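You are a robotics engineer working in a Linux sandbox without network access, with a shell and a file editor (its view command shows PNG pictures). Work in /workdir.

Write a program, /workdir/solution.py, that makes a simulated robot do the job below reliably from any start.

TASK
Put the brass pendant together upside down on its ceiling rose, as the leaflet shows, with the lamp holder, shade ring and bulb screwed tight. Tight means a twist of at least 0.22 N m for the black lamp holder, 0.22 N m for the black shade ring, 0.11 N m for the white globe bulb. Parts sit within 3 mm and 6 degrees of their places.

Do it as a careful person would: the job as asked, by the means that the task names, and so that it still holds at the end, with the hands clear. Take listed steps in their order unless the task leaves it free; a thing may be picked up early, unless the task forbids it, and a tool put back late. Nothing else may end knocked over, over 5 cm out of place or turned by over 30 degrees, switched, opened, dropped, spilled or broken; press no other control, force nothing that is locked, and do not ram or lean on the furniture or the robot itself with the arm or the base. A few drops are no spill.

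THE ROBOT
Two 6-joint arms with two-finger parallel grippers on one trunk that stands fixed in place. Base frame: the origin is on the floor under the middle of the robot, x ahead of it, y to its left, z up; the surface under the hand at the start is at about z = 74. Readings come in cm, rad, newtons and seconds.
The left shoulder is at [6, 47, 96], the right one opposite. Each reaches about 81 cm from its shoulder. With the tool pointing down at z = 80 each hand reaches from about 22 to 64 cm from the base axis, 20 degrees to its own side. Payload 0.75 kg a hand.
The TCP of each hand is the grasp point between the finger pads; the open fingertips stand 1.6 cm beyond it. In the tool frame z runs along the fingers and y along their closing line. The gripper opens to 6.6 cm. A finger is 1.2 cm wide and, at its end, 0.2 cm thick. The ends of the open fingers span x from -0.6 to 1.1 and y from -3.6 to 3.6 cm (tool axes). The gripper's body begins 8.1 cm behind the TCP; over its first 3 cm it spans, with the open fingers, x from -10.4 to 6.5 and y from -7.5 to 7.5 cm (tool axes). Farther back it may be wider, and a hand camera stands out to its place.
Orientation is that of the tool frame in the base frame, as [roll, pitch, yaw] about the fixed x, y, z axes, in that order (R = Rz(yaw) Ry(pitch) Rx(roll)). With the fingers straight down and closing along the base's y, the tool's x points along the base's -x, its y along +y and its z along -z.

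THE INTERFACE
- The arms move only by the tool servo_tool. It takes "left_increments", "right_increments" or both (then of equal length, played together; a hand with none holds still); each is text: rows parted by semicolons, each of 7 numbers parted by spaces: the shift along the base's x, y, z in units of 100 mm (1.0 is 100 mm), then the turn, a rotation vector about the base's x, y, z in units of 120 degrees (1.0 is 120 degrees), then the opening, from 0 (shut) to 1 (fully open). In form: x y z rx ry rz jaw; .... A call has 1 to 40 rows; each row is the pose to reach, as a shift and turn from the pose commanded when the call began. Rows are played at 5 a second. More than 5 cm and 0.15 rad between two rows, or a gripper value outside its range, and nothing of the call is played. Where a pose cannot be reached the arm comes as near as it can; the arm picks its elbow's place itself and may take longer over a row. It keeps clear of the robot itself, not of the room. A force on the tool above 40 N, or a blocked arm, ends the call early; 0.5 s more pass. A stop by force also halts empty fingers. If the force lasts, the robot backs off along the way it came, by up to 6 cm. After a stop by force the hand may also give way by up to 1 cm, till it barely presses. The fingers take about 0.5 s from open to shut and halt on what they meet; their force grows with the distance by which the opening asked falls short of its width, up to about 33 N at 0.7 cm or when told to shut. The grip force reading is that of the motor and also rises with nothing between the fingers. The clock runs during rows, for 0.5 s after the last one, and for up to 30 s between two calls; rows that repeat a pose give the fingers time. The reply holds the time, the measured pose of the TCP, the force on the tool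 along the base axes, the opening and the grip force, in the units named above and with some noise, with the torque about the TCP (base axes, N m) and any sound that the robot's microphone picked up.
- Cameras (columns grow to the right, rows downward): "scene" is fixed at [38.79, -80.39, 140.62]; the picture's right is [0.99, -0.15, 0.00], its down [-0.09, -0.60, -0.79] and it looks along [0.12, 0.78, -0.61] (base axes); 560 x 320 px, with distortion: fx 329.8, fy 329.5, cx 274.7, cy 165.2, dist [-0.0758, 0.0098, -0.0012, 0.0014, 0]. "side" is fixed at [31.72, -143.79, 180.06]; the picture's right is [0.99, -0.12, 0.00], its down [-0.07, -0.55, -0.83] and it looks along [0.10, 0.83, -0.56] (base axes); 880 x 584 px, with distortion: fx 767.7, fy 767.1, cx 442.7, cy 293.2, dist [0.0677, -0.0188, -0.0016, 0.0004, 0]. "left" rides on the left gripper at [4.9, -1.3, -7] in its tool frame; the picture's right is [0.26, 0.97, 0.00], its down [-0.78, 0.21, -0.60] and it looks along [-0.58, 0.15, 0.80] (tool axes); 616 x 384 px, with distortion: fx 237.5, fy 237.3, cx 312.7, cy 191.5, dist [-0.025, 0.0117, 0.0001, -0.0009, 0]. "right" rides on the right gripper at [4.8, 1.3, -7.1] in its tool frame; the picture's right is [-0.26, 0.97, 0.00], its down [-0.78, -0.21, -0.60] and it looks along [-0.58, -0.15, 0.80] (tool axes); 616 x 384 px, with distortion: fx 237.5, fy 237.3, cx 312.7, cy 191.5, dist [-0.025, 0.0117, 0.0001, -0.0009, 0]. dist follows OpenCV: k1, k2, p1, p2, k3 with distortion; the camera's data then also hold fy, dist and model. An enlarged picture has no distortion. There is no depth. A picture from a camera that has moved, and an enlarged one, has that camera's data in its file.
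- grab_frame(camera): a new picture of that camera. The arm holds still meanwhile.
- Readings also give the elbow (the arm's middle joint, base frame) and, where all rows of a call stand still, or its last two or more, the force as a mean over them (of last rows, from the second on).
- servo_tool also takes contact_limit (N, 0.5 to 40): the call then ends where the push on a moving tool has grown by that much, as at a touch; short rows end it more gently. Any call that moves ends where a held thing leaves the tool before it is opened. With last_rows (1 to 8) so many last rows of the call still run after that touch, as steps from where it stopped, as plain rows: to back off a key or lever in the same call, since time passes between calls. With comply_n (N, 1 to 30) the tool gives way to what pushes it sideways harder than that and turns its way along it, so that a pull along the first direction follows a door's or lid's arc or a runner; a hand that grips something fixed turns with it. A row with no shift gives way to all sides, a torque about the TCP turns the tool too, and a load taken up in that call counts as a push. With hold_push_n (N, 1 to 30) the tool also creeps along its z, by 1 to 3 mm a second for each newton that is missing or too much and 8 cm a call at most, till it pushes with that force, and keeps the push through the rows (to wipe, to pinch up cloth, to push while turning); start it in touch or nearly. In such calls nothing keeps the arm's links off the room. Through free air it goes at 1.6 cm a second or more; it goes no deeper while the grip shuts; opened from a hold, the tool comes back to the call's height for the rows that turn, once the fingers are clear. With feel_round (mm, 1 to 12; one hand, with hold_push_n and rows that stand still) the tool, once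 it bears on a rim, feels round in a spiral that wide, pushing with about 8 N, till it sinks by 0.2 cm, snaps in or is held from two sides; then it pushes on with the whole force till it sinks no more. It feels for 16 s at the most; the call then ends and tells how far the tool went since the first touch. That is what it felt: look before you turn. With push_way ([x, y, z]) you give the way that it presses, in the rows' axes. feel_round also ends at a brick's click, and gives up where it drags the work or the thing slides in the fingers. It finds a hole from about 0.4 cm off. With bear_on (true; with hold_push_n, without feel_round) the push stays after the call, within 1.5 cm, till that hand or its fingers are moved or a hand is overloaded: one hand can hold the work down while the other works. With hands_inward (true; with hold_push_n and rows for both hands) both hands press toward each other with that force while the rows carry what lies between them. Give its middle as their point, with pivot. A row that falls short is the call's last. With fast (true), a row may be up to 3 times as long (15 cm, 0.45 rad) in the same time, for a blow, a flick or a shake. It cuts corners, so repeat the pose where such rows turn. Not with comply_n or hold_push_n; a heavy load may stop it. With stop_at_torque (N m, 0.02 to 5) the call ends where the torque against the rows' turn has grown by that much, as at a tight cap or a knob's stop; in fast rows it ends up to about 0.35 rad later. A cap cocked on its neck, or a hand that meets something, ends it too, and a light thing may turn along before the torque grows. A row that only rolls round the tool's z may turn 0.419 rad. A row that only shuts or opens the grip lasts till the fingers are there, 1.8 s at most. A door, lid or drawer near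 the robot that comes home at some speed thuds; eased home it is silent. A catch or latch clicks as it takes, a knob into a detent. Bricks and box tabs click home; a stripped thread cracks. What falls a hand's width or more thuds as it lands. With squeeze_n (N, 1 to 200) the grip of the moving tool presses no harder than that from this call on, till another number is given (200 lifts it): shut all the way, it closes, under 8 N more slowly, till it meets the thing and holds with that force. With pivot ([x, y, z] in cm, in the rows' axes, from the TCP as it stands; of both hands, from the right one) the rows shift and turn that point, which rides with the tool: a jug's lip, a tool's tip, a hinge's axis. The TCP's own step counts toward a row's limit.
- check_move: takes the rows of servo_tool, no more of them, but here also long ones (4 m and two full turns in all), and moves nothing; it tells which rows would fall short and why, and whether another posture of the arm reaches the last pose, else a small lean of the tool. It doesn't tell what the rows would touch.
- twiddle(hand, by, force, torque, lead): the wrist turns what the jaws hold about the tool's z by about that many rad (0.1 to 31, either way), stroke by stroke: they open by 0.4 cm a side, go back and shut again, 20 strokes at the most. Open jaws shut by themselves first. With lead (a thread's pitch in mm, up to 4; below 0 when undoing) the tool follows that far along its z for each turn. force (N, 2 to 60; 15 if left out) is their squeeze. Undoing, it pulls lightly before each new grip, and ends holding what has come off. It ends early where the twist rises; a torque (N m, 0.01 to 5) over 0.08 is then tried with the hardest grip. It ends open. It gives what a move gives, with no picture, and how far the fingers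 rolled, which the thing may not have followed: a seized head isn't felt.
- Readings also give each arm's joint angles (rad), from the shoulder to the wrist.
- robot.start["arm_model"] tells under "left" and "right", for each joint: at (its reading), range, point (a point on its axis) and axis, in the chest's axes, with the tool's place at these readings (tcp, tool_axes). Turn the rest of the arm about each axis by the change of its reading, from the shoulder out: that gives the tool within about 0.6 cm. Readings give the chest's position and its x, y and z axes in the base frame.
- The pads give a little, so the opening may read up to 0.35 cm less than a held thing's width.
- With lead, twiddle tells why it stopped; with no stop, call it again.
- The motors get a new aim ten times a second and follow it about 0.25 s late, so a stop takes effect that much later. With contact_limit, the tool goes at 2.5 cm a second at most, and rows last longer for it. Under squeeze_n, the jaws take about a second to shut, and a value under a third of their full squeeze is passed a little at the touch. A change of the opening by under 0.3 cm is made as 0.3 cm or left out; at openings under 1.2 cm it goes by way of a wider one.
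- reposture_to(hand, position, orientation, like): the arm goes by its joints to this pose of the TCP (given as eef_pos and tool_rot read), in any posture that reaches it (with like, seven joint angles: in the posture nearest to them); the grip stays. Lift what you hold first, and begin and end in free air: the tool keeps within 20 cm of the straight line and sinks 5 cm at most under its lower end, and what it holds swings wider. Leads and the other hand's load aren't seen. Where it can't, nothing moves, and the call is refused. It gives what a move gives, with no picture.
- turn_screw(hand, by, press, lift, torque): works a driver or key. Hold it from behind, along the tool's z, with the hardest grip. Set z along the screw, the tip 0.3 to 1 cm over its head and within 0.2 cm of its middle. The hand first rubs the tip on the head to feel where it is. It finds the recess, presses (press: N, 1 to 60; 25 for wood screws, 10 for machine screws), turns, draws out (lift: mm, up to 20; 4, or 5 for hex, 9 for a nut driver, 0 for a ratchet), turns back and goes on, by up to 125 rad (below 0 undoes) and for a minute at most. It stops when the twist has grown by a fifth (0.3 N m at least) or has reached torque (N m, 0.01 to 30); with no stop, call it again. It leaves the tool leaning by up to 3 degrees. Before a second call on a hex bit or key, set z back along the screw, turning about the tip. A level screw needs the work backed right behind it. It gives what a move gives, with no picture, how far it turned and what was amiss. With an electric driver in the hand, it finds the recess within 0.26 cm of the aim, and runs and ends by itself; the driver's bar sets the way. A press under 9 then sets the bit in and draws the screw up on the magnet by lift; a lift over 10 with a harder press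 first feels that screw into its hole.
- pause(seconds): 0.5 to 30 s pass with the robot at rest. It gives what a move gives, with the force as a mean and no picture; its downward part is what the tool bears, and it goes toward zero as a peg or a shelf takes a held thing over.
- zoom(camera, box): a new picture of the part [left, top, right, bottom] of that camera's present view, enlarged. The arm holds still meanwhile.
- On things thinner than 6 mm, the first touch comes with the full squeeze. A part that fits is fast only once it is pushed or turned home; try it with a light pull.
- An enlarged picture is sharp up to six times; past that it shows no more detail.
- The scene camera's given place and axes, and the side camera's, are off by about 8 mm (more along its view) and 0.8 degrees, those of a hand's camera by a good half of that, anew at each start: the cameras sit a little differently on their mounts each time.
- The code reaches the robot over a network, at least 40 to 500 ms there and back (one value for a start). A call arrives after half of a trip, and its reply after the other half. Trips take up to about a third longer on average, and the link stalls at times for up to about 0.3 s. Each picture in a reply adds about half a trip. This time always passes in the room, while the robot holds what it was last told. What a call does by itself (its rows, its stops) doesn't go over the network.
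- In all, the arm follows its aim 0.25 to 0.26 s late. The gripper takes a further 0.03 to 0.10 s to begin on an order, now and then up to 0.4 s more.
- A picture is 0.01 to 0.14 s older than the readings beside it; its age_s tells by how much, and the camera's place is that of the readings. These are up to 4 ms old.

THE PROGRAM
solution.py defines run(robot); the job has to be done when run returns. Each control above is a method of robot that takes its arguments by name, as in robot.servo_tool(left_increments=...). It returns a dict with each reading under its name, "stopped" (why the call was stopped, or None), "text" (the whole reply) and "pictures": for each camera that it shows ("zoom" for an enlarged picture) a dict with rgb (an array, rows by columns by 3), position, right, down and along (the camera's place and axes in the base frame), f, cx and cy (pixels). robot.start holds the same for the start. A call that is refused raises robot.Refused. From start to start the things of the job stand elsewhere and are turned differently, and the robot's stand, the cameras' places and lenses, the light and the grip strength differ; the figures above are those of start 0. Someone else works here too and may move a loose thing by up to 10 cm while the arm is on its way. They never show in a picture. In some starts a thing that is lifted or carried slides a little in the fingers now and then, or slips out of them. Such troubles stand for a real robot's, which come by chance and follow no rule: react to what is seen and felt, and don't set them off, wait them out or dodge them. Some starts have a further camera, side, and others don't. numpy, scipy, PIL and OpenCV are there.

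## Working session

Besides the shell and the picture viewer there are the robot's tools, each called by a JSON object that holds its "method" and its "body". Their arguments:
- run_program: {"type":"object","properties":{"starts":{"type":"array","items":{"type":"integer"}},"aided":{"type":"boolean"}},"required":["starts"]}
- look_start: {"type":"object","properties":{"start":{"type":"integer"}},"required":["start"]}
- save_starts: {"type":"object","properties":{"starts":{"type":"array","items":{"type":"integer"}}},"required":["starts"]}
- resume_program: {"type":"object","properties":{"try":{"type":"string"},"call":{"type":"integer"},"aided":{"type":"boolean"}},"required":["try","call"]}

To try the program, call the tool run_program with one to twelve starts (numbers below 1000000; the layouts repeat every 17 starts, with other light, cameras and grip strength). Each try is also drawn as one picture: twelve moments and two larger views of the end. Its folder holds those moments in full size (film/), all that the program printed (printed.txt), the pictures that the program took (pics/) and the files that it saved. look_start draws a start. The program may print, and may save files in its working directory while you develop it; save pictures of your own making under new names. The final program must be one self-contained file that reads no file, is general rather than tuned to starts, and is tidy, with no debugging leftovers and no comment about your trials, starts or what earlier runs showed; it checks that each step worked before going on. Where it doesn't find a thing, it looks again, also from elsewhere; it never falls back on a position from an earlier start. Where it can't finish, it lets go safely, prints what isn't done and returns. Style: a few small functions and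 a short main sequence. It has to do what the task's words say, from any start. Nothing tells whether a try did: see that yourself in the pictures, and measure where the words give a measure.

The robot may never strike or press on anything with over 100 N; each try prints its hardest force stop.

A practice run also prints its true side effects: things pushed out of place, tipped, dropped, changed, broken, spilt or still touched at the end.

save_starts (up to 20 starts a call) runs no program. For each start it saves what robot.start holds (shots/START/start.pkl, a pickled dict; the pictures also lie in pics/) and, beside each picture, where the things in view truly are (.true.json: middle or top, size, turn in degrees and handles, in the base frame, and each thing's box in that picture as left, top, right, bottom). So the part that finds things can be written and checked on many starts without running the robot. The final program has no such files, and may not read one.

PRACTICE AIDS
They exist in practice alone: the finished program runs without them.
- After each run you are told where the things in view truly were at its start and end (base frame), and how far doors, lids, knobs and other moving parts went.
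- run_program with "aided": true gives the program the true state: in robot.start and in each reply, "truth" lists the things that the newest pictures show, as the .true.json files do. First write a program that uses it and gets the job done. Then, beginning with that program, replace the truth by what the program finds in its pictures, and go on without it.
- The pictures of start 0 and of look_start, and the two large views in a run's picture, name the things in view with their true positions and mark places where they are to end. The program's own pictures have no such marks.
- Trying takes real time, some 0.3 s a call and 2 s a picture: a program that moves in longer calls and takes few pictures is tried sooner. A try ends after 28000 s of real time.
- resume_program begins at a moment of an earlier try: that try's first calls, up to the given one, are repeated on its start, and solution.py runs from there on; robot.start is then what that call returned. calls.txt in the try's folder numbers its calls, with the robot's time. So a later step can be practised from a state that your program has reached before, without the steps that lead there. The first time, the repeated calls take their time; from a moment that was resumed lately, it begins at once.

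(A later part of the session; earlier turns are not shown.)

```bash
cd /workdir && cat src/a_head.py src/b_kin.py src/f_hand.py src/g_plan.py
```

```text
"""Builds the brass pendant upside down on its ceiling rose. Lengths are in cm, angles in rad."""
import copy
import heapq
import itertools
from collections import namedtuple

import cv2
import numpy as np
from scipy.spatial.transform import Rotation

X, Y, Z = np.eye(3)
YAWS = np.radians(np.arange(0, 360, 15))
TABLE = 74.0
UPPER_ARM, FOREARM, HAND = 30.6, 30.0, 20.0
FULL_OPEN = 6.6
TIP = 1.6  # the fingertips stand this far beyond the TCP


class Trouble(Exception):
    """A step did not work out."""


# ---------------------------------------------------------------- geometry

def turn(vector):
    return cv2.Rodrigues(np.asarray(vector, float))[0]


def turn_vector(matrix):
    return Rotation.from_matrix(matrix).as_rotvec()


def frame(place=(0, 0, 0), axes=np.eye(3)):
    pose = np.eye(4)
    pose[:3, :3], pose[:3, 3] = axes, place
    return pose


def inverse(pose):
    return frame(-pose[:3, 3] @ pose[:3, :3], pose[:3, :3].T)


def carry(pose, points):
    return np.asarray(points) @ pose[:3, :3].T + pose[:3, 3]


def length(vectors):
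    return np.sqrt(np.einsum("...i,...i", vectors, vectors))


def unit(vectors):
    return vectors / np.maximum(length(vectors), 1e-9)[..., None]


def nudged(pose, step):
    """The pose shifted by step[:3] and turned about its own origin by step[3:]."""
    return frame(pose[:3, 3] + step[:3], turn(step[3:]) @ pose[:3, :3])


def gap(start, goal):
    """The step that nudges start to goal."""
    return np.r_[goal[:3, 3] - start[:3, 3], turn_vector(goal[:3, :3] @ start[:3, :3].T)]


def raised(pose, height):
    return frame(height * Z) @ pose


def swing(start, goal):
    """The shortest turn that takes one direction to another."""
    axis = np.cross(start, goal)
    return turn(unit(axis) * np.arctan2(length(axis), np.dot(start, goal)))


def level(vector):
    return vector * [1, 1, 0]


def heading(vector):
    return np.arctan2(vector[1], vector[0])


def tilt(pose):
    return np.arccos(np.clip(pose[2, 2], -1, 1))


def drum(radius, low, high):
    """Points round the two ends of a cylinder."""
    return np.array([(radius * np.cos(a), radius * np.sin(a), z) for a in YAWS for z in (low, high)])


def tool_axes(yaw, lean=0.0):
    """Fingers down, then leaning so that they point toward yaw, which is the way the camera looks."""
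    return turn(yaw * Z) @ turn((np.pi - lean) * Y)


# ---------------------------------------------------------------- where a hand truly is

class Linkage:
    """An arm's geometry, with the flaws that part its readings from its true pose."""

    # joint offsets, joint gains, sag, shoulder shift and tilt, camera shift and turn
    SPREAD = np.repeat([0.05, 0.005, 0.005, 1.0, 0.005, 0.4, 0.008], [6, 6, 3, 3, 3, 3, 3])
    USUAL = np.array([0, 0.7, 1.1, 0, 1.3, 0])

    def __init__(self, shoulder, mount):
        self.shoulder, self.mount = shoulder, mount
        self.flaws = np.zeros(len(self.SPREAD))
        self.tips = None  # the point between the fingertips, as the camera sees it

    def wrist(self, pose):
        return pose[:3, 3] - HAND * pose[:3, 2] - self.shoulder

    def joints(self, pose):
        """Joint angles for a pose as read; out of reach, those of the stretched arm."""
        wrist = self.wrist(pose)
        swivel = heading(wrist)
        bend = (wrist @ wrist - UPPER_ARM ** 2 - FOREARM ** 2) / (2 * UPPER_ARM * FOREARM)
        elbow = np.arccos(np.clip(bend, -1, 1))
        upper = (np.arctan2(length(wrist[:2]), wrist[2])
                 - np.arctan2(FOREARM * np.sin(elbow), UPPER_ARM + FOREARM * np.cos(elbow)))
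        rest = (turn(swivel * Z) @ turn((upper + elbow) * Y)).T @ pose[:3, :3]
        return np.array([swivel, upper, elbow, np.arctan2(rest[1, 2], rest[0, 2]),
                         np.arccos(np.clip(rest[2, 2], -1, 1)), np.arctan2(rest[2, 1], -rest[2, 0])])

    def chain(self, joints):
        place, axes = np.zeros(3), np.eye(3)
        for angle, axis, link in zip(joints, (Z, Y, Y, Z, Y, Z), (0, UPPER_ARM, FOREARM, 0, HAND, 0)):
            axes = axes @ turn(angle * axis)
            place = place + link * axes[:, 2]
        return frame(place, axes)

    def true(self, read, flaws=None):
        flaws = self.flaws if flaws is None else flaws
        joints = self.joints(read)
        bent = joints + flaws[:6] + flaws[6:12] * (joints - self.USUAL)
        levers = np.sin(np.cumsum(joints[[1, 2, 4]])) * [1.0, 0.7, 0.3]
        bent[[1, 2, 4]] += flaws[12:15] * np.cumsum(levers[::-1])[::-1]
        base = frame(self.shoulder + flaws[15:18], turn(flaws[18:21]))
        return base @ self.chain(bent) @ inverse(frame(self.shoulder) @ self.chain(joints)) @ read

    def read(self, true):
        read = nudged(true, gap(self.true(true), true))
        return nudged(read, gap(self.true(read), true))

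    def camera(self, flaws=None):
        """The camera's true pose in the tool frame."""
        return nudged(self.mount, (self.flaws if flaws is None else flaws)[21:])


def camera_frame(data):
    axes = np.array([data["right"], data["down"], data["along"]]).T
    return frame(data["position"], turn(turn_vector(axes)))


def read_pose(readings, side):
    return frame(readings[side + "_eef_pos"], Rotation.from_euler("xyz", readings[side + "_tool_rot"]).as_matrix())


# ---------------------------------------------------------------- moving a hand

# Balls (x, y, z, radius) that fill a finger, y counted outward from its pad, and the rest of the gripper.
FINGER_BALLS = np.array([(0, 0.1, 1.5, 0.15), (0.7, 0.1, 1.5, 0.15), (-0.4, 0.45, 0, 0.45), (0.8, 0.45, 0, 0.45),
                         (-1.1, 0.9, -2, 0.8), (1, 0.9, -2, 0.8), (-2.5, 1.5, -4.5, 1.2), (-0.4, 1.5, -4.5, 1.2),
                         (1.7, 1.5, -4.5, 1.2), (-2, 2, -7, 1.7), (1.2, 2, -7, 1.7)])
BODY_BALLS = np.array([(x, y, -10.3, 1.8) for x in (-1.8, 1.8) for y in range(-6, 7, 2)]
                      + [(x, y, z, 1.7) for x in (-10, -7.5, -5) for y in (-1.2, 1.2) for z in (-9.7, -12.5)]
                      + [(5.3, y, z, 1.7) for y in (-1.3, 1.3) for z in (-8.5, -11)]
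                      + [(0, 0, z, 3.6) for z in (-14, -17, -20)])
REACH = 59.3  # of the wrist, from the shoulder
STIFFNESS = 8000  # of the shoulder and the elbow, in N cm per rad
HOVER = 4.0
STILL = np.zeros(6)


class Hand:
    def __init__(self, robot, side, readings):
        self.robot, self.side, self.readings = robot, side, readings
        self.sign = 1 if side == "left" else -1
        first = robot.start["pictures"][side]
        shoulder = np.add(robot.start["arm_model"][side]["point"][1], readings["chest position"])
        self.linkage = Linkage(shoulder, inverse(read_pose(readings, side)) @ camera_frame(first))
        self.first_shot = Shot(first, self.linkage)
        self.wood = wood_tone(self.first_shot)
        self.jaw, self.aim = FULL_OPEN, -Z  # the commanded opening, and direction of the tool
        self.load, self.hold = None, None  # what it holds, and that thing's pose in the tool frame

    @property
    def read(self):
        return read_pose(self.readings, self.side)

    @property
    def pose(self):
        return self.linkage.true(self.read)

    @property
    def opening(self):
        return self.readings[self.side + "_opening"]

    @property
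    def wrist_roll(self):
        return self.linkage.joints(self.read)[5]

    @property
    def twist(self):
        return self.readings[self.side + "_moment"][2]

    def range(self, places):
        return length(level(places - self.linkage.shoulder))

    def balls(self, pose, opening):
        """Centres and radii of balls that fill the fingers, the gripper and the forearm."""
        fingers = [(FINGER_BALLS + [0, opening / 2, 0, 0]) * [1, side, 1, 1] for side in (-1, 1)]
        balls = np.vstack(fingers + [BODY_BALLS])
        swivel, upper = self.linkage.joints(pose)[:2]
        elbow = self.linkage.shoulder + UPPER_ARM * turn(swivel * Z) @ turn(upper * Y) @ Z
        forearm = np.linspace(carry(pose, -HAND * Z), elbow, 10)
        return np.vstack([carry(pose, balls[:, :3]), forearm]), np.r_[balls[:, 3], np.full(len(forearm), 4.0)]

    def strain(self, pose):
        """How hard it is for the arm to take a pose and to hover over it; infinite if it cannot."""
        pose = frame(-self.linkage.flaws[15:18]) @ pose
        stretch = length(self.linkage.wrist(pose) + [0 * Z, HOVER * Z]).max()
        if not 18 < stretch < REACH:
            return np.inf
        _, upper, _, twist, pitch, roll = self.linkage.joints(pose) - self.linkage.flaws[:6]
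        if upper > 1.38 or abs(twist) > 1.3 or not 0.25 < pitch < 2.1 or abs(roll) > 2.85:
            return np.inf
        return (max(0, stretch - 53, 28 - stretch) / 5) ** 2 + 0.3 * twist ** 2 + 0.05 * roll ** 2

    def play(self, steps, **options):
        rows = "; ".join(" ".join("%.5f" % value for value in (*step[:3] / 10, *step[3:] / np.radians(120),
                                                              self.jaw / FULL_OPEN)) for step in steps)
        reply = self.robot.servo_tool(**{self.side + "_increments": rows}, **options)
        self.readings.update(reply)
        self.aim = turn(steps[-1][3:]) @ self.aim
        if self.load and "left the tool" in (reply["stopped"] or ""):
            name, self.load = self.load, None
            raise Trouble("the %s slipped out of the fingers" % name)
        return reply["stopped"]

    def nudge(self, shift, turning=(0, 0, 0)):
        self.play([np.r_[shift, turning]] * 2)

    def anchor(self):
        """Commands the present pose anew, so that the commanded direction of the tool is known."""
        place, angles, joints = (self.readings[self.side + key] for key in ("_eef_pos", "_tool_rot", "_joint angles"))
        self.aim = self.read[:3, 2]
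        self.readings.update(self.robot.reposture_to(hand=self.side, position=place, orientation=angles, like=joints))

    def roll(self, angle, pace, **options):
        """Turns the wrist's last joint alone; a positive angle screws in."""
        rows = int(abs(angle) / pace) + 1
        return self.play([np.r_[0, 0, 0, self.aim * angle * (row + 1) / rows] for row in range(rows)], **options)

    def lean_on(self, force):
        """Winds up the shoulder and the elbow so that the tool, held fast, presses straight down."""
        joints = self.linkage.joints(self.read)
        levers = np.r_[0, np.cumsum(np.sin(np.cumsum(joints[1:3]))[::-1] * (FOREARM, UPPER_ARM))[::-1], 0, 0, 0]
        step = gap(self.linkage.chain(joints), self.linkage.chain(joints + levers * force / STIFFNESS))
        self.play(np.outer([0.3, 0.6, 1], step))

    def follow(self, path):
        """Plays poses as read, one a row."""
        for first in range(0, len(path), 20):
            start = path[first - 1] if first else self.read
            stopped = self.play([gap(start, pose) for pose in path[first:first + 20]])
            if stopped:
                raise Trouble("the %s hand was %s" % (self.side, stopped))

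    def line(self, start, goal, pace=2.0):
        """The poses as read that lead straight from one pose to another."""
        start = self.linkage.read(start)
        step = gap(start, self.linkage.read(goal))
        rows = int(max(length(step[:3]) / pace, length(step[3:]) / 0.12) + 0.98)
        return [nudged(start, step * (row + 1) / rows) for row in range(rows)]

    def arc(self, start, goal):
        """The poses as read through which the joints turn evenly from one pose to another."""
        start, goal = (self.linkage.joints(self.linkage.read(pose)) for pose in (start, goal))
        rows = 2
        while True:
            path = [frame(self.linkage.shoulder) @ self.linkage.chain(j) for j in np.linspace(start, goal, rows + 1)]
            steps = np.array([gap(*pair) for pair in zip(path, path[1:])])
            excess = max(length(steps[:, :3]).max() / 3.0, length(steps[:, 3:]).max() / 0.13)
            if excess <= 1:
                return path[1:]
            rows = int(rows * excess) + 1

    def go(self, goal, pace=2.0):
        self.follow(self.line(self.pose, goal, pace))

    def lower(self, goal, step=0.4):
        """Comes down to a pose in small, corrected steps, in which the joints' friction always acts the same way.

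        It ends early where something bears the hand."""
        if self.pose[2, 3] > goal[2, 3] + 3:
            self.go(raised(goal, 2.5), 0.8)
        stalls = 0
        for height in np.arange(0, min(2.3, self.pose[2, 3] - goal[2, 3]), step)[::-1]:
            before = self.pose[2, 3]
            self.play([gap(self.read, self.linkage.read(raised(goal, height)))])
            stalls = stalls + 1 if before - self.pose[2, 3] < step / 3 and height < 1.2 else 0
            if stalls == 2:
                break
        note('   lower', gap(self.pose, goal)[:3], np.degrees(gap(self.pose, goal)[3:]), stalls, v=2)  #DEV

    def rise(self, height=HOVER):
        goal = raised(self.pose, height)
        for _ in range(2):
            if self.pose[2, 3] < goal[2, 3] - 1:
                self.go(goal, 1.0)

    def wiggle(self, goal, rows=10, radius=0.4):
        """Goes to a near pose in narrowing circles, which keeps the joints from sticking."""
        step = gap(self.read, self.linkage.read(goal))
        shares = np.arange(1, rows + 1) / rows
        self.play([step * min(1, 1.6 * share) + radius * min(1, 1.4 * (1 - share)) * np.r_[turn(1.3 * row * Z)[0], 0, 0, 0]
                   for row, share in enumerate(shares)])

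    def set_jaw(self, opening, **options):
        self.jaw = float(np.clip(opening, 0, FULL_OPEN))
        self.play([STILL] * 3, **options)

    def sees(self, points):
        """Which of some points in the tool frame the camera sees past the fingers and the load."""
        view = copy.copy(self.first_shot)
        view.opening, view.clear = self.opening, view.clear.copy()
        view.update()
        hidden = SHAPES[self.load].hides(carry(inverse(self.hold), points), (inverse(self.hold) @ self.linkage.camera())[:3, 3])
        return view.shows(carry(view.tool, points)) & ~hidden

    def shoot(self):
        return Shot(self.robot.grab_frame(camera=self.side)["pictures"][self.side], self.linkage, self.opening)

    def close_up(self, points):
        pixels = self.first_shot.project(points, self.pose @ self.linkage.camera())
        size = self.first_shot.size
        low = np.clip(pixels.min(0), 0, size - 40)
        high = np.clip(pixels.max(0), low + 40, size)
        reply = self.robot.zoom(camera=self.side, box=[int(value) for value in (*low, *high)])
        return Shot(reply["pictures"]["zoom"], self.linkage, self.opening)

    def colour_share(self, shot, points, colour, covers):
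        """The share of some points that have a colour in a picture; none, if most are out of its sight."""
        seen = shot.shows(points, covers)
        if seen.mean() < 0.25:
            return 0.0
        return has_colour(sample(tones(shot) - self.wood, shot.project(points[seen])), colour).mean()

    def sight_fingers(self):
        """Ties the camera's place on the gripper to the fingertips in its picture."""
        shot = self.close_up(carry(self.pose, drum(4.6, 0, TIP) * [0.5, 1, 1]))
        shot.clear[1:-1, 1:-1] = 1
        pose, agreement = fit([shot], fingertips(self.opening), shot.tool, leeway(0.3, 1e-5))
        note('fingers', self.side, agreement, carry(inverse(pose), shot.tool[:3, 3]))  #DEV
        if agreement > 0.55:
            self.linkage.tips = carry(inverse(shot.pose) @ pose, TIP * Z)


# ---------------------------------------------------------------- what stands where, and planning round it

# Width and height of the grip, how far up the pads it lies, then over the table: top of what takes the part, its seat.
Part = namedtuple("Part", "width grip depth mouth seat")
PARTS = {
    "collar": Part(4.0, 0.6, 0.45, 12.1, 3.8),
    "sleeve": Part(2.9, 2.4, 0.7, 12.1, 5.4),
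    "boss": Part(5.4, 1.05, 0.6, 12.1, 9.4),
    "holder": Part(3.9, 3.0, 0.8, 12.1, 11.0),
    "shade": Part(0.2, 3.3, 0.8, 15.6, 12.2),
    "washer": Part(5.4, 0.5, 0.4, 15.6, 12.45),
    "ring": Part(5.4, 0.65, 0.45, 15.6, 13.3),
    "bulb": Part(4.5, GLOBE, 1.1, 15.6, 13.85),
    "rose": Part(1.0, 5.4, 0.8, None, None),
}
ORDER = list(PARTS)[:-1]
# The twist that counts as tight (N m), the advance in a turn, and how far over its seat the thread begins.
Thread = namedtuple("Thread", "twist pitch run")
THREADS = {"holder": Thread(0.22, 0.1, 0.4), "ring": Thread(0.22, 0.2, 0.6), "bulb": Thread(0.11, 0.36, 1.1)}
RIM, RIM_SLOPE = 8.1, np.radians(19)  # radius of the shade's wall where it is gripped, and its angle from upright
LEANS = np.radians([0, 12, -12, 22, -22, 31, -31, 40, 50, 60])
PLATFORM = Shape(faces=[(*X, 16.0), (*Z, 88.0)])
ARM_FOOT = Shape([hoop(0, 7.5, 15)])


class Bench:
    def __init__(self, hands):
        self.hands = hands
        self.things, self.built = {}, []
        self.turned, self.tight = dict.fromkeys(THREADS, 0.0), []
        self.room = None  # per cell of the table's map, how far its edge or the nearest strange thing is

    def on_stem(self, height):
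        return raised(self.things["rose"], height)

    def seat(self, name):
        """How high over the table a part sits on the stem, as far as it has been screwed down."""
        if name not in THREADS or name in self.tight:
            return PARTS[name].seat
        return PARTS[name].seat + max(0, THREADS[name].run - THREADS[name].pitch * self.turned[name] / (2 * np.pi))

    def stack(self):
        shape = SHAPES["rose"]
        for name in self.built:
            shape = shape.plus(SHAPES[name], self.seat(name))
        return shape

    def ceiling(self, ignoring=()):
        return max([TABLE + SHAPES["rose"].height] + [pose[2, 3] + shape.height for shape, pose in self.solids(ignoring)])

    def move_rose(self, pose):
        self.things["rose"] = pose
        self.things.update({name: self.on_stem(self.seat(name)) for name in self.built})

    def solids(self, ignoring=()):
        return [(SHAPES[name], pose) for name, pose in self.things.items() if name not in ignoring]

    def clearance(self, points, ignoring=()):
        robot = [(PLATFORM, frame())] + [(ARM_FOOT, frame(hand.linkage.shoulder - 10 * Z)) for hand in self.hands]
        return np.min([shape.distance(carry(inverse(pose), points)) for shape, pose in self.solids(ignoring) + robot], 0)

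    def effort(self, hand, pose, opening, ignoring):
        """How awkward it is to come down to a pose; infinite if the arm cannot, or would touch something."""
        strain = hand.strain(pose)
        if strain == np.inf:
            return strain
        centres, radii = hand.balls(pose, opening)
        bulk = radii > 1
        spare = self.clearance(centres + np.arange(0, 15, 2.5)[:, None, None] * Z, ignoring) - radii - 0.5 * bulk
        spare = min(spare.min(), (centres[:, 2] - TABLE - radii)[bulk].min())
        return strain + 3 * max(0, 1.5 - spare) ** 2 if spare > 0.2 else np.inf

    def easiest(self, hand, options, opening, ignoring):
        """Yields the feasible ones of some (cost, tool pose), cheapest first, with their efforts added to the costs."""
        queue = sorted((cost + hand.strain(tool), index, cost, tool) for index, (cost, tool) in enumerate(options))
        while queue and queue[0][0] < np.inf:
            total, index, cost, tool = heapq.heappop(queue)
            if cost is None:
                yield total, tool
            else:
                heapq.heappush(queue, (cost + self.effort(hand, tool, opening, ignoring), index, None, tool))

    def grasps(self, hand, name, price=lambda hold: 0):
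        """Yields the ways for a hand to take a thing, easiest first, one for each slant of the thing in the fingers."""
        pose, slants = self.things[name], set()
        options = [(4 * (np.pi - tilt(tool)) ** 2 + price(inverse(tool) @ pose), tool) for tool in grasp_poses(name, pose)]
        for effort, tool in self.easiest(hand, options, loose_opening(name), [name] + self.built * (name == "rose")):
            slant = tuple((pose[:3, 2] @ tool[:3, :3]).round(1))
            if slant not in slants:
                slants.add(slant)
                yield effort, tool

    def mounting(self, hand, name, hold):
        """The easiest way to bring a held part onto the stem: its effort, and the tool's pose at the mouth."""
        part = PARTS[name]
        tools = [self.on_stem(part.seat + 1.1) @ frame(axes=turn(yaw * Z)) @ inverse(hold) for yaw in YAWS]
        options = [(hand.strain(raised(tool, part.mouth - part.seat - 1.1)), tool) for tool in tools]
        for effort, tool in self.easiest(hand, options, loose_opening(name), set(ORDER) - {"shade"} | {name}):
            return effort, raised(tool, part.mouth - part.seat - 1.1)
        return np.inf, None

    def mounting_grasp(self, hand, name):
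        """The best grasp from which a part can go straight onto the stem, and the effort of both."""
        best = (np.inf, None)
        for effort, tool in self.grasps(hand, name, lambda hold: slant_price(name, hold)):
            if effort < best[0]:
                best = cheapest([best, (effort + self.mounting(hand, name, inverse(tool) @ self.things[name])[0], tool)])
            if best[0] < effort + 1.5:
                break
        return best

    def spots(self, name, margin):
        """Places with more than that much room on the table; how far the other things are from each, and its room."""
        room = self.room[::3, ::3]
        places = plane(MAP_CELL)[::3, ::3][room > margin]
        return places, self.clearance(places + [[Z], [4 * Z]], [name]).min(0), room[room > margin]

    def route(self, hand, goal):
        """Poses as read that lead up and across, and those that lead down to a goal, by the way that leaves the most room."""
        cargo = np.zeros((0, 3))
        if hand.load:
            cargo = carry(hand.hold, drum(SHAPES[hand.load].radius, 0, SHAPES[hand.load].height))
        ceiling = self.ceiling([hand.load]) + 2.5

        def aloft(pose, reach=REACH - 0.3, extra=0):
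            centres, radii = hand.balls(pose, hand.opening)
            lowest = np.r_[(centres[:, 2] - radii)[:-9], carry(pose, cargo)[:, 2]].min()
            pose = raised(pose, max(0, ceiling + extra - lowest))
            wrist = hand.linkage.wrist(hand.linkage.read(pose))
            excess = length(wrist[:2]) - np.sqrt(max(reach ** 2 - wrist[2] ** 2, 400))
            return frame(-max(excess, 0) * unit(level(wrist))) @ pose

        def spare(read):
            pose = hand.linkage.true(read)
            centres, radii = hand.balls(pose, hand.opening)
            points = np.vstack([centres, carry(pose, cargo)])
            return (self.clearance(points, [hand.load]) - np.r_[radii, np.zeros(len(cargo))]).min()

        ways = []
        for detour in ((), (48, 0), (38, 0), (45, 7), (38, 12)):
            stops = [aloft(hand.pose), aloft(hand.pose, *detour), aloft(goal, *detour), aloft(goal)]
            across = hand.line(*stops[:2]) + hand.arc(*stops[1:3]) + hand.line(*stops[2:])
            ways.append((min(map(spare, across)), across))
            if ways[-1][0] > 2:
                break
        across = max(ways, key=lambda way: way[0])[1]
        note('   route', [round(way[0], 1) for way in ways], v=2)  #DEV
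        return hand.line(hand.pose, stops[0]) + across, hand.line(stops[-1], goal)


def cheapest(options, otherwise=(np.inf, None)):
    return min(options, key=lambda option: option[0], default=otherwise)


def slant_price(name, hold):
    """What a part's slant in the fingers costs on the stem; the camera has to see the bulb's cap past its globe."""
    if hold[2, 2] > -0.5 or name == "bulb" and hold[0, 2] > 0:
        return np.inf
    return 6 * (np.pi - tilt(hold)) ** 2


def ready_opening(name):
    return min(FULL_OPEN, PARTS[name].width + 3.0)


def loose_opening(name):
    return min(FULL_OPEN, PARTS[name].width + 1.6)


def pinch(name, spot, axes, floor):
    """The tool's pose with the pads round a spot and the fingertips above a floor."""
    pose = frame(spot - axes @ (0.25, 0, TIP - PARTS[name].depth), axes)
    lowest = carry(pose, [(x, side * loose_opening(name) / 2, TIP) for x in (-0.2, 0.85) for side in (-1, 1)])[:, 2].min()
    return raised(pose, max(0, floor + 0.12 - lowest))


def grasp_poses(name, pose):
    spot = carry(pose, PARTS[name].grip * Z)
    for yaw, lean in itertools.product(YAWS + heading(pose[:3, 2]), LEANS):
        axes = tool_axes(yaw, lean)
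        if name == "shade":
            for outward in (axes[:, 1], -axes[:, 1]):
                yield pinch(name, spot + RIM * outward, turn(RIM_SLOPE * np.cross(Z, outward)) @ axes, TABLE)
        elif abs(axes[:, 1] @ pose[:3, 2]) < 0.3:
            for sideways in (0, -0.3, 0.3) if name == "bulb" else (0,):
                yield pinch(name, spot, turn(sideways * pose[:3, 2]) @ axes, TABLE)
```

```bash
cd /workdir && cat src/i_handle.py src/j_build.py
```

```text
# ---------------------------------------------------------------- taking things and putting them down

HOME = (29, 42, 104, 0, 0)
ON_TABLE = leeway([0.4, 0.4, 0.1], [1e-4, 1e-4, 0.06])
SURE = 0.45  # share of a shape's edges that a picture has to bear out


def pose_for(hand, x, y, z, yaw, lean):
    """A pose given for the left hand, mirrored for the right."""
    return frame((x, y * hand.sign, z), tool_axes(np.radians(yaw) * hand.sign, np.radians(lean)))


def park(bench, hand):
    home = pose_for(hand, *HOME)
    if length(gap(hand.pose, home)[:3]) > 5:
        across, down = bench.route(hand, home)
        hand.follow(across + down)


def travel(bench, hand, goal, opening=None):
    """Takes a hand to a pose, with the other out of the way; it sets its opening once it is over the goal."""
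    for other in bench.hands:
        if other is not hand:
            park(bench, other)
    across, _ = bench.route(hand, goal)
    hand.follow(across)
    hand.jaw = opening or hand.jaw
    hand.follow(hand.line(hand.pose, goal) + [hand.linkage.read(goal)])


def look_at(hand, shape, pose, margin=1.2, low=0):
    return hand.close_up(carry(pose, drum(shape.radius + margin, low - margin / 2, shape.height + margin / 2)))


def in_sight(bench, hand, ignoring):
    """The solids that may hide something from a hand's camera."""
    return bench.solids(ignoring + [hand.load]) + ([(SHAPES[hand.load], hand.pose @ hand.hold)] if hand.load else [])


def glance(bench, hand):
    """Makes sure that no bare wood shows where a thing near the hand should be."""
    shot = hand.shoot()
    for name in set(bench.things) & set(PARTS) - {hand.load, *bench.built}:
        core = carry(bench.things[name], SHAPES[name].core())
        if length(core.mean(0) - shot.pose[:3, 3]) < 32 and hand.colour_share(shot, core, "wood", []) > 0.85:
            raise Trouble("the %s has been moved" % name)


def sight_thing(bench, hand, name):
    if name == "rose":
        return sight_stack(bench, hand)
    shape, guess = SHAPES[name], bench.things[name]
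    pose, sure = fit([look_at(hand, shape, guess)], shape, guess, ON_TABLE, in_sight(bench, hand, [name]))
    if sure < SURE:
        raise Trouble("the %s is not where it should be" % name)
    bench.things[name] = pose
    check(name, pose)  #DEV


def sight_load(hand):
    """Measures how the held part sits in the fingers."""
    name, tool = hand.load, hand.pose
    if abs(hand.opening + 0.15 - PARTS[name].width) > 0.6:
        raise Trouble("the fingers do not hold the %s" % name)
    slack = leeway([0.2, 0.1, 0.2], [0.06 if name == "shade" else 0.03, 0.08, 0.03], tool[:3, :3])
    slack[:3, 3:] = np.cross(slack[3:, 3:].T, carry(tool, hand.hold[:3, 3]) - carry(tool, Z)).T
    pose, sure = fit([look_at(hand, SHAPES[name], tool @ hand.hold, 0.7)], SHAPES[name], tool @ hand.hold, slack)
    if sure < SURE:
        raise Trouble("the %s does not sit in the fingers as it should" % name)
    hand.hold = inverse(tool) @ pose
    note('  hold', hand.hold[:3, 3], np.degrees(np.arcsin(hand.hold[:2, 2])), hand.opening); check(name, pose)  #DEV


def close_on(bench, hand, name, tool):
    """Goes over a thing, looks where it is now, and shuts the fingers on it."""
    note('TAKE', name, hand.side, tool[:3, 3], 'z', tool[:3, 2], 'x', tool[:3, 0])  #DEV
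    travel(bench, hand, raised(tool, HOVER), ready_opening(name))
    before = bench.things[name]
    glance(bench, hand)
    sight_thing(bench, hand, name)
    hand.jaw = loose_opening(name)
    hand.lower(bench.things[name] @ inverse(before) @ tool)
    hand.set_jaw(0, squeeze_n=200)
    hand.load, hand.hold = name, inverse(hand.pose) @ bench.things[name]


def take(bench, hand, name, tool):
    close_on(bench, hand, name, tool)
    hand.rise(3)
    sight_load(hand)


def let_go(bench, hand):
    name = hand.load
    bench.things[name] = hand.pose @ hand.hold
    hand.set_jaw(loose_opening(name))
    hand.load = None
    hand.rise()


def holding(hand, pose, like):
    """The tool's pose, turned as little as may be from another, that puts its load on the axis of a pose."""
    axes = swing(like[:3, :3] @ hand.hold[:3, 2], pose[:3, 2]) @ like[:3, :3]
    return frame(pose[:3, 3] - axes @ hand.hold[:3, 3], axes)


def set_down(bench, hand, pose):
    name = hand.load
    travel(bench, hand, raised(pose @ inverse(hand.hold), HOVER))
    glance(bench, hand)
    sight_load(hand)
    hand.lower(raised(holding(hand, pose, hand.pose), -0.08))
    let_go(bench, hand)
    bench.things[name] = frame(level(bench.things[name][:3, 3] - pose[:3, 3])) @ pose
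    sight_thing(bench, hand, name)


def handy_place(bench, hand, builder, name, hold, taken):
    """Where a hand can set a part down so that the builder has it easy, away from some places that are taken."""
    was, shape = bench.things[name], SHAPES[name]
    middle = level(carry(was, shape.height / 2 * Z))
    size = length(level(carry(was, drum(shape.radius, 0, shape.height))) - middle).max()
    places, spare, room = bench.spots(name, size + 1)
    for pose in taken:
        spare = np.minimum(spare, SHAPES["rose"].distance(carry(inverse(pose), places)))
    stack = length(places - [bench.things["rose"], *taken][-1][:3, 3])
    costs = (np.maximum(builder.range(places) - 50, 0) ** 2 + 0.5 * np.maximum(hand.range(places) - 52, 0) ** 2
             + 20 * np.maximum(size + 4 - spare, 0) ** 2 + 3 * np.maximum(size + 17 - stack, 0) ** 2
             + 3 * np.maximum(28 - places[:, 0], 0) ** 2 + 2 * np.maximum(size + 6 - room, 0) ** 2
             + 0.2 * length(level(places) - middle))
    costs[spare < size + 1.5] = np.inf
    best = (np.inf, None)
    for rank in range(10):
        if costs.min(initial=np.inf) == np.inf or best[0] < 4 + 2 * rank:
            break
        place = places[costs.argmin()]
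        costs[length(places - place) < 4] = np.inf
        options = [(0, frame(level(place), turn(yaw * Z)) @ frame(-middle) @ was @ inverse(hold)) for yaw in YAWS[::2]]
        for effort, tool in itertools.islice(bench.easiest(hand, options, loose_opening(name), [name]), 1 + 11 * (tilt(was) > 0.3)):
            if effort < best[0]:
                bench.things[name] = tool @ hold
                best = cheapest([best, (effort + bench.mounting_grasp(builder, name)[0], tool @ hold)])
        bench.things[name] = was
    note('  handy', hand.side, best[0], None if best[1] is None else best[1][:3, 3])  #DEV
    return best


def pass_on(bench, builder, name, taken=(), limit=np.inf):
    """Moves a part, with whichever hand gets at it best, to where the builder's effort is under a limit."""
    options = [(*option, hand) for hand in bench.hands for option in itertools.islice(bench.grasps(hand, name), 5)]
    for _, tool, hand in sorted(options, key=lambda option: option[0]):
        effort, place = handy_place(bench, hand, builder, name, inverse(tool) @ bench.things[name], taken)
        if effort < limit:
            take(bench, hand, name, tool)
            set_down(bench, hand, place)
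            return True
    return False


# ---------------------------------------------------------------- building the pendant

STROKE = 5.0
SLACKEN = 0.35  # so much of a shift is taken back, lest the shoulder creep on while the wrist turns
WORK_RANGE = 52.0  # from the shoulder, within which the upright hand can screw on top of the stem


def rose_track(bench, builder):
    """The poses through which the rose is best drawn into the builder's range, and the parts that lie in its way."""
    rose = bench.things["rose"]
    places = bench.spots("rose", 8.5)[0]
    places = places[(abs(builder.range(places) - WORK_RANGE + 5) < 4) & (places[:, 0] > 31)]
    others = {name: carry(pose, drum(SHAPES[name].radius + 1.5, 0, SHAPES[name].height)) * [1, 1, 0] + TABLE * Z
              for name, pose in bench.things.items() if name not in ["rose", "leaflet"] + bench.built}
    options = []
    for place in places:
        way = level(place - rose[:3, 3])
        track = [frame(way * share) @ rose for share in np.linspace(0.25, 1, 4)]
        spare = {name: [SHAPES["rose"].distance(carry(inverse(pose), points)).min() for pose in [rose] + track]
                 for name, points in others.items()}
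        blockers = [name for name, gaps in spare.items() if min(gaps[1:]) < min(0.3, gaps[0] - 0.2)]
        crowding = sum(max(0, 2.5 - gaps[-1]) for gaps in spare.values())
        cost = sum({"block": np.inf, "shade": 60}.get(name, 20) for name in blockers) + length(way) + 1.5 * crowding
        options.append((cost + 0.7 * builder.range(place), track, blockers))
    cost, track, blockers = min(options, key=lambda option: option[0], default=(np.inf, None, None))
    if cost == np.inf:
        raise Trouble("there is no room for the rose within reach")
    note('  track', track[-1][:3, 3], blockers)  #DEV
    return track, blockers


def draw_rose_near(bench, builder):
    """Slides the rose by its stem to where the builder can work on it from above."""
    for _ in range(6):
        if builder.range(bench.things["rose"][:3, 3]) < WORK_RANGE + 1:
            return
        track, blockers = rose_track(bench, builder)
        if blockers:
            if not pass_on(bench, builder, blockers[0], track):
                raise Trouble("the %s lies in the way of the rose" % blockers[0])
        else:
            slide_rose(bench, track[-1][:3, 3] - bench.things["rose"][:3, 3])
    raise Trouble("the rose does not come within reach")


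def slide_rose(bench, way):
    ignoring = ["rose"] + bench.built
    options = [(effort + bench.effort(hand, frame(way * share) @ tool, loose_opening("rose"), ignoring) - 20 * share,
                hand, tool, share)
               for hand in bench.hands for effort, tool in itertools.islice(bench.grasps(hand, "rose"), 4)
               for share in (1, 0.6, 0.3)]
    effort, hand, tool, share = min(options, key=lambda option: option[0], default=(np.inf, None, None, None))
    if effort == np.inf:
        raise Trouble("no hand gets at the rose")
    close_on(bench, hand, "rose", tool)
    start = hand.pose
    hand.go(frame(way * share) @ start, 0.6)
    note('  slid', hand.readings[hand.side + '_ft_force'], hand.opening, tr('rose'))  #DEV
    hand.go(frame(-0.5 * unit(way)) @ hand.pose)
    bench.move_rose(frame(level(gap(start, hand.pose)[:3])) @ bench.things["rose"])
    hand.load = None
    hand.set_jaw(ready_opening("rose"))
    hand.go(raised(hand.pose, 9))
    sight_stack(bench, hand, leeway([0.5, 0.5, 0.1], [1e-4, 1e-4, 0.15]))


def sight_stack(bench, hand, slack=ON_TABLE):
    """Looks where the rose stands with what is on it."""
    shape, guess = bench.stack(), raised(bench.things["rose"], TABLE - bench.things["rose"][2, 3])
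    pose, sure = fit([look_at(hand, shape, guess, 5)], shape, guess, slack, in_sight(bench, hand, ["rose"] + bench.built))
    if sure < SURE - 0.1:
        raise Trouble("the rose is not where it was")
    bench.move_rose(pose)
    check("rose", pose)  #DEV


def sight_mouth(bench, hand):
    """Refines the rose's place by a close look at the end of the stem, or at the holder once that is on it."""
    shape, pose, low = STEM_END, bench.things["rose"], 11
    if "holder" in bench.built:
        shape, pose, low = SHAPES["holder"], bench.things["holder"], 3
    covers = in_sight(bench, hand, ["rose", "holder"])
    found, sure = fit([look_at(hand, shape, pose, 1.6, low)], shape, pose, leeway([0.12, 0.12, 0.05], 1e-4), covers)
    if sure > 0.3:
        bench.move_rose(found @ inverse(pose) @ bench.things["rose"])
    check("rose", bench.things["rose"])  #DEV


def sight_seated(bench, hand, name):
    """Makes sure that a part sits squarely at its place on the stem; gives its pose."""
    shape, seat, covers = SHAPES[name], bench.on_stem(bench.seat(name)), in_sight(bench, hand, [name])
    shot = look_at(hand, shape, seat)
    pose, sure = fit([shot], shape, seat, leeway(0.2, 0.02), covers)
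    coloured = hand.colour_share(shot, carry(pose, shape.core()), LOOKS[name][0], covers)
    note('  seated', name, sure, coloured, gap(seat, pose)[:3], np.degrees(tilt(pose))); check(name, pose)  #DEV
    if sure < SURE - 0.1 or coloured < 0.3 or abs(gap(seat, pose)[2]) > 0.45 or tilt(pose) > 0.15:
        raise Trouble("the %s does not sit on the stem" % name)
    return pose


def line_up(bench, hand):
    """Brings the held part over the stem, after a look past it; gives the tool's pose with the part at the mouth."""
    name = hand.load
    effort, tool = bench.mounting(hand, name, hand.hold)
    if effort == np.inf:
        raise Trouble("the %s cannot go onto the stem as it is held" % name)
    mouth = carry(bench.on_stem(PARTS[name].mouth), drum(2.2 if "holder" in bench.built else 1.0, -0.6, 0.6))
    lookouts = [frame(shift) @ tool for shift in itertools.product(range(-7, 8), range(-7, 8), (2.5, 4))]
    seen = hand.sees(np.vstack([carry(inverse(pose), mouth) for pose in lookouts])).reshape(len(lookouts), -1).mean(1)
    lookout = cheapest((length(gap(tool, pose)) + hand.strain(raised(pose, -HOVER)) - 30 * share, pose)
                       for pose, share in zip(lookouts, seen))[1]
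    note('  lookout', gap(tool, lookout)[:3], seen.max())  #DEV
    travel(bench, hand, raised(lookout, 1))
    hand.go(lookout)
    sight_load(hand)
    if name != "shade":
        sight_stack(bench, hand)
    sight_mouth(bench, hand)
    return holding(hand, bench.on_stem(PARTS[name].mouth), tool)


def find_way_in(bench, hand, tool):
    """Lowers the held part past the mouth, feeling round if it bears on the rim; tells whether it went in."""
    name = hand.load

    def entered():
        if name == "shade":
            sight_load(hand)
        note('  depth', (hand.pose @ hand.hold)[:3, 3] - bench.on_stem(PARTS[name].mouth)[:3, 3], hand.readings[hand.side + '_ft_force'], tr(name, 'rose'))  #DEV
        return gap(hand.pose @ hand.hold, bench.on_stem(PARTS[name].mouth))[2] > 0.42

    hand.go(raised(tool, 2.4))
    hand.lower(raised(tool, -0.75), 0.25)
    if entered():
        return True
    hand.wiggle(hand.pose, 24, 0.5)
    if entered():
        return True
    if name not in ("shade", "bulb"):
        hand.play([STILL] * 3, hold_push_n=5, feel_round=4, push_way=[0, 0, -1])
        return entered()
    return False


def slip_on(bench, hand):
    """Puts the held part on the stem and lets go of it."""
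    name = hand.load
    note('MOUNT', name)  #DEV
    for _ in range(4):
        tool = line_up(bench, hand)
        if find_way_in(bench, hand, tool):
            break
        hand.rise(2.5)
    else:
        raise Trouble("the %s does not go on" % name)
    seated = raised(tool, bench.seat(name) - PARTS[name].mouth + 0.1)
    for _ in range(2):
        if gap(seated, hand.pose)[2] > 0.3:
            hand.wiggle(seated, 8 + int(3 * gap(seated, hand.pose)[2]), 0.2)
    note('  down', gap(seated, hand.pose)[:3], hand.readings[hand.side + '_ft_force'], tr(name, 'rose'))  #DEV
    let_go(bench, hand)
    side(tool)  #DEV
    add_to_stack(bench, hand, name)


def add_to_stack(bench, hand, name):
    bench.things[name] = sight_seated(bench, hand, name)
    bench.built.append(name)


def fetch(bench, builder, name):
    """Gets a part into the builder's fingers, held so that it can go onto the stem."""
    effort, tool = bench.mounting_grasp(builder, name)
    note('FETCH', name, effort)  #DEV
    if effort > (12 if name == "bulb" else 5) and pass_on(bench, builder, name, limit=effort):
        effort, tool = bench.mounting_grasp(builder, name)
    if tool is None:
        raise Trouble("no hand gets at the %s" % name)
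    take(bench, builder, name, tool)


def over_stack(bench, hand, name):
    """Brings the open hand upright over a part's place on the stem."""
    top = max(bench.seat(name) + SHAPES[name].height, PARTS[name].mouth)
    spot = bench.on_stem(top + 1 + TIP)[:3, 3]
    travel(bench, hand, frame(spot, tool_axes(heading(spot - hand.linkage.shoulder))), FULL_OPEN)


def screwing_spot(bench, name):
    part = PARTS[name]
    return bench.on_stem(bench.seat(name) + part.grip + TIP - part.depth + 0.25)[:3, 3]


def straddle(bench, hand, name):
    """Sets the open, upright hand round a part on the stem."""
    over_stack(bench, hand, name)
    hand.anchor()
    bench.move_rose(frame(level(gap(bench.things["rose"], sight_seated(bench, hand, name))[:3])) @ bench.things["rose"])
    hand.lower(frame(screwing_spot(bench, name) + 0.1 * Z, swing(hand.pose[:3, 2], -Z) @ hand.pose[:3, :3]))
    hand.nudge(SLACKEN * Z)


def regrip(bench, hand, name, roll, squeeze):
    """Winds the straddling hand to a roll of its wrist, and shuts it on the part."""
    spot = screwing_spot(bench, name)
    hand.nudge(level(spot - hand.pose[:3, 3]), np.cross(Z, hand.pose[:3, 2]))
    hand.roll(roll - hand.wrist_roll, 0.4)
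    way = np.sign(spot[2] - hand.pose[2, 3])
    if abs(spot[2] - hand.pose[2, 3]) > 0.3:
        for _ in range(8):
            if (spot[2] - hand.pose[2, 3]) * way > 0.12:
                hand.nudge(spot - hand.pose[:3, 3], np.cross(Z, hand.pose[:3, 2]))
        hand.nudge(-way * SLACKEN * Z)
    note('  regrip', hand.pose[:3, 3] - spot, np.degrees(hand.pose[:2, 2]))  #DEV
    hand.set_jaw(0, squeeze_n=squeeze)
    if abs(hand.opening + 0.15 - PARTS[name].width) > 0.5:
        raise Trouble("the fingers miss the %s" % name)


def run_down(bench, hand, name):
    """Turns a part in light strokes till it meets its seat."""
    straddle(bench, hand, name)
    for _ in range(10):
        regrip(bench, hand, name, -STROKE / 2, 35 * THREADS[name].twist)
        stopped = hand.roll(STROKE, 0.25, stop_at_torque=0.1)
        bench.turned[name] += hand.wrist_roll + STROKE / 2
        note('  stroke', bench.turned[name], hand.twist, tr(name, 'rose'))  #DEV
        hand.set_jaw(FULL_OPEN)
        if stopped:
            return hand.rise()
    bench.turned[name] = 0
    raise Trouble("the %s does not run down its thread" % name)


def tighten(bench, hand, name):
    """Twists a part in small steps, bearing on it so that the rose stays put, till the wrist feels it safely tight."""
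    twist, felt = THREADS[name].twist, [0, 0]
    straddle(bench, hand, name)
    regrip(bench, hand, name, hand.wrist_roll, 100 * twist)
    hand.lean_on(25 * twist)
    for _ in range(20):
        hand.roll(0.04, 0.03)
        felt.append(hand.twist)
        if np.mean(felt[-3:]) > 1.25 * twist + 0.06:
            bench.tight.append(name)
            break
    note('  tight', felt[2:], hand.pose[:3, 3] - screwing_spot(bench, name), hand.readings[hand.side + '_ft_force'], tr(name, 'holder', 'rose')); side(hand.pose)  #DEV
    hand.lean_on(-25 * twist)
    hand.set_jaw(FULL_OPEN)
    hand.rise()
    if name not in bench.tight:
        raise Trouble("the %s does not come tight" % name)
    sight_seated(bench, hand, name)
```

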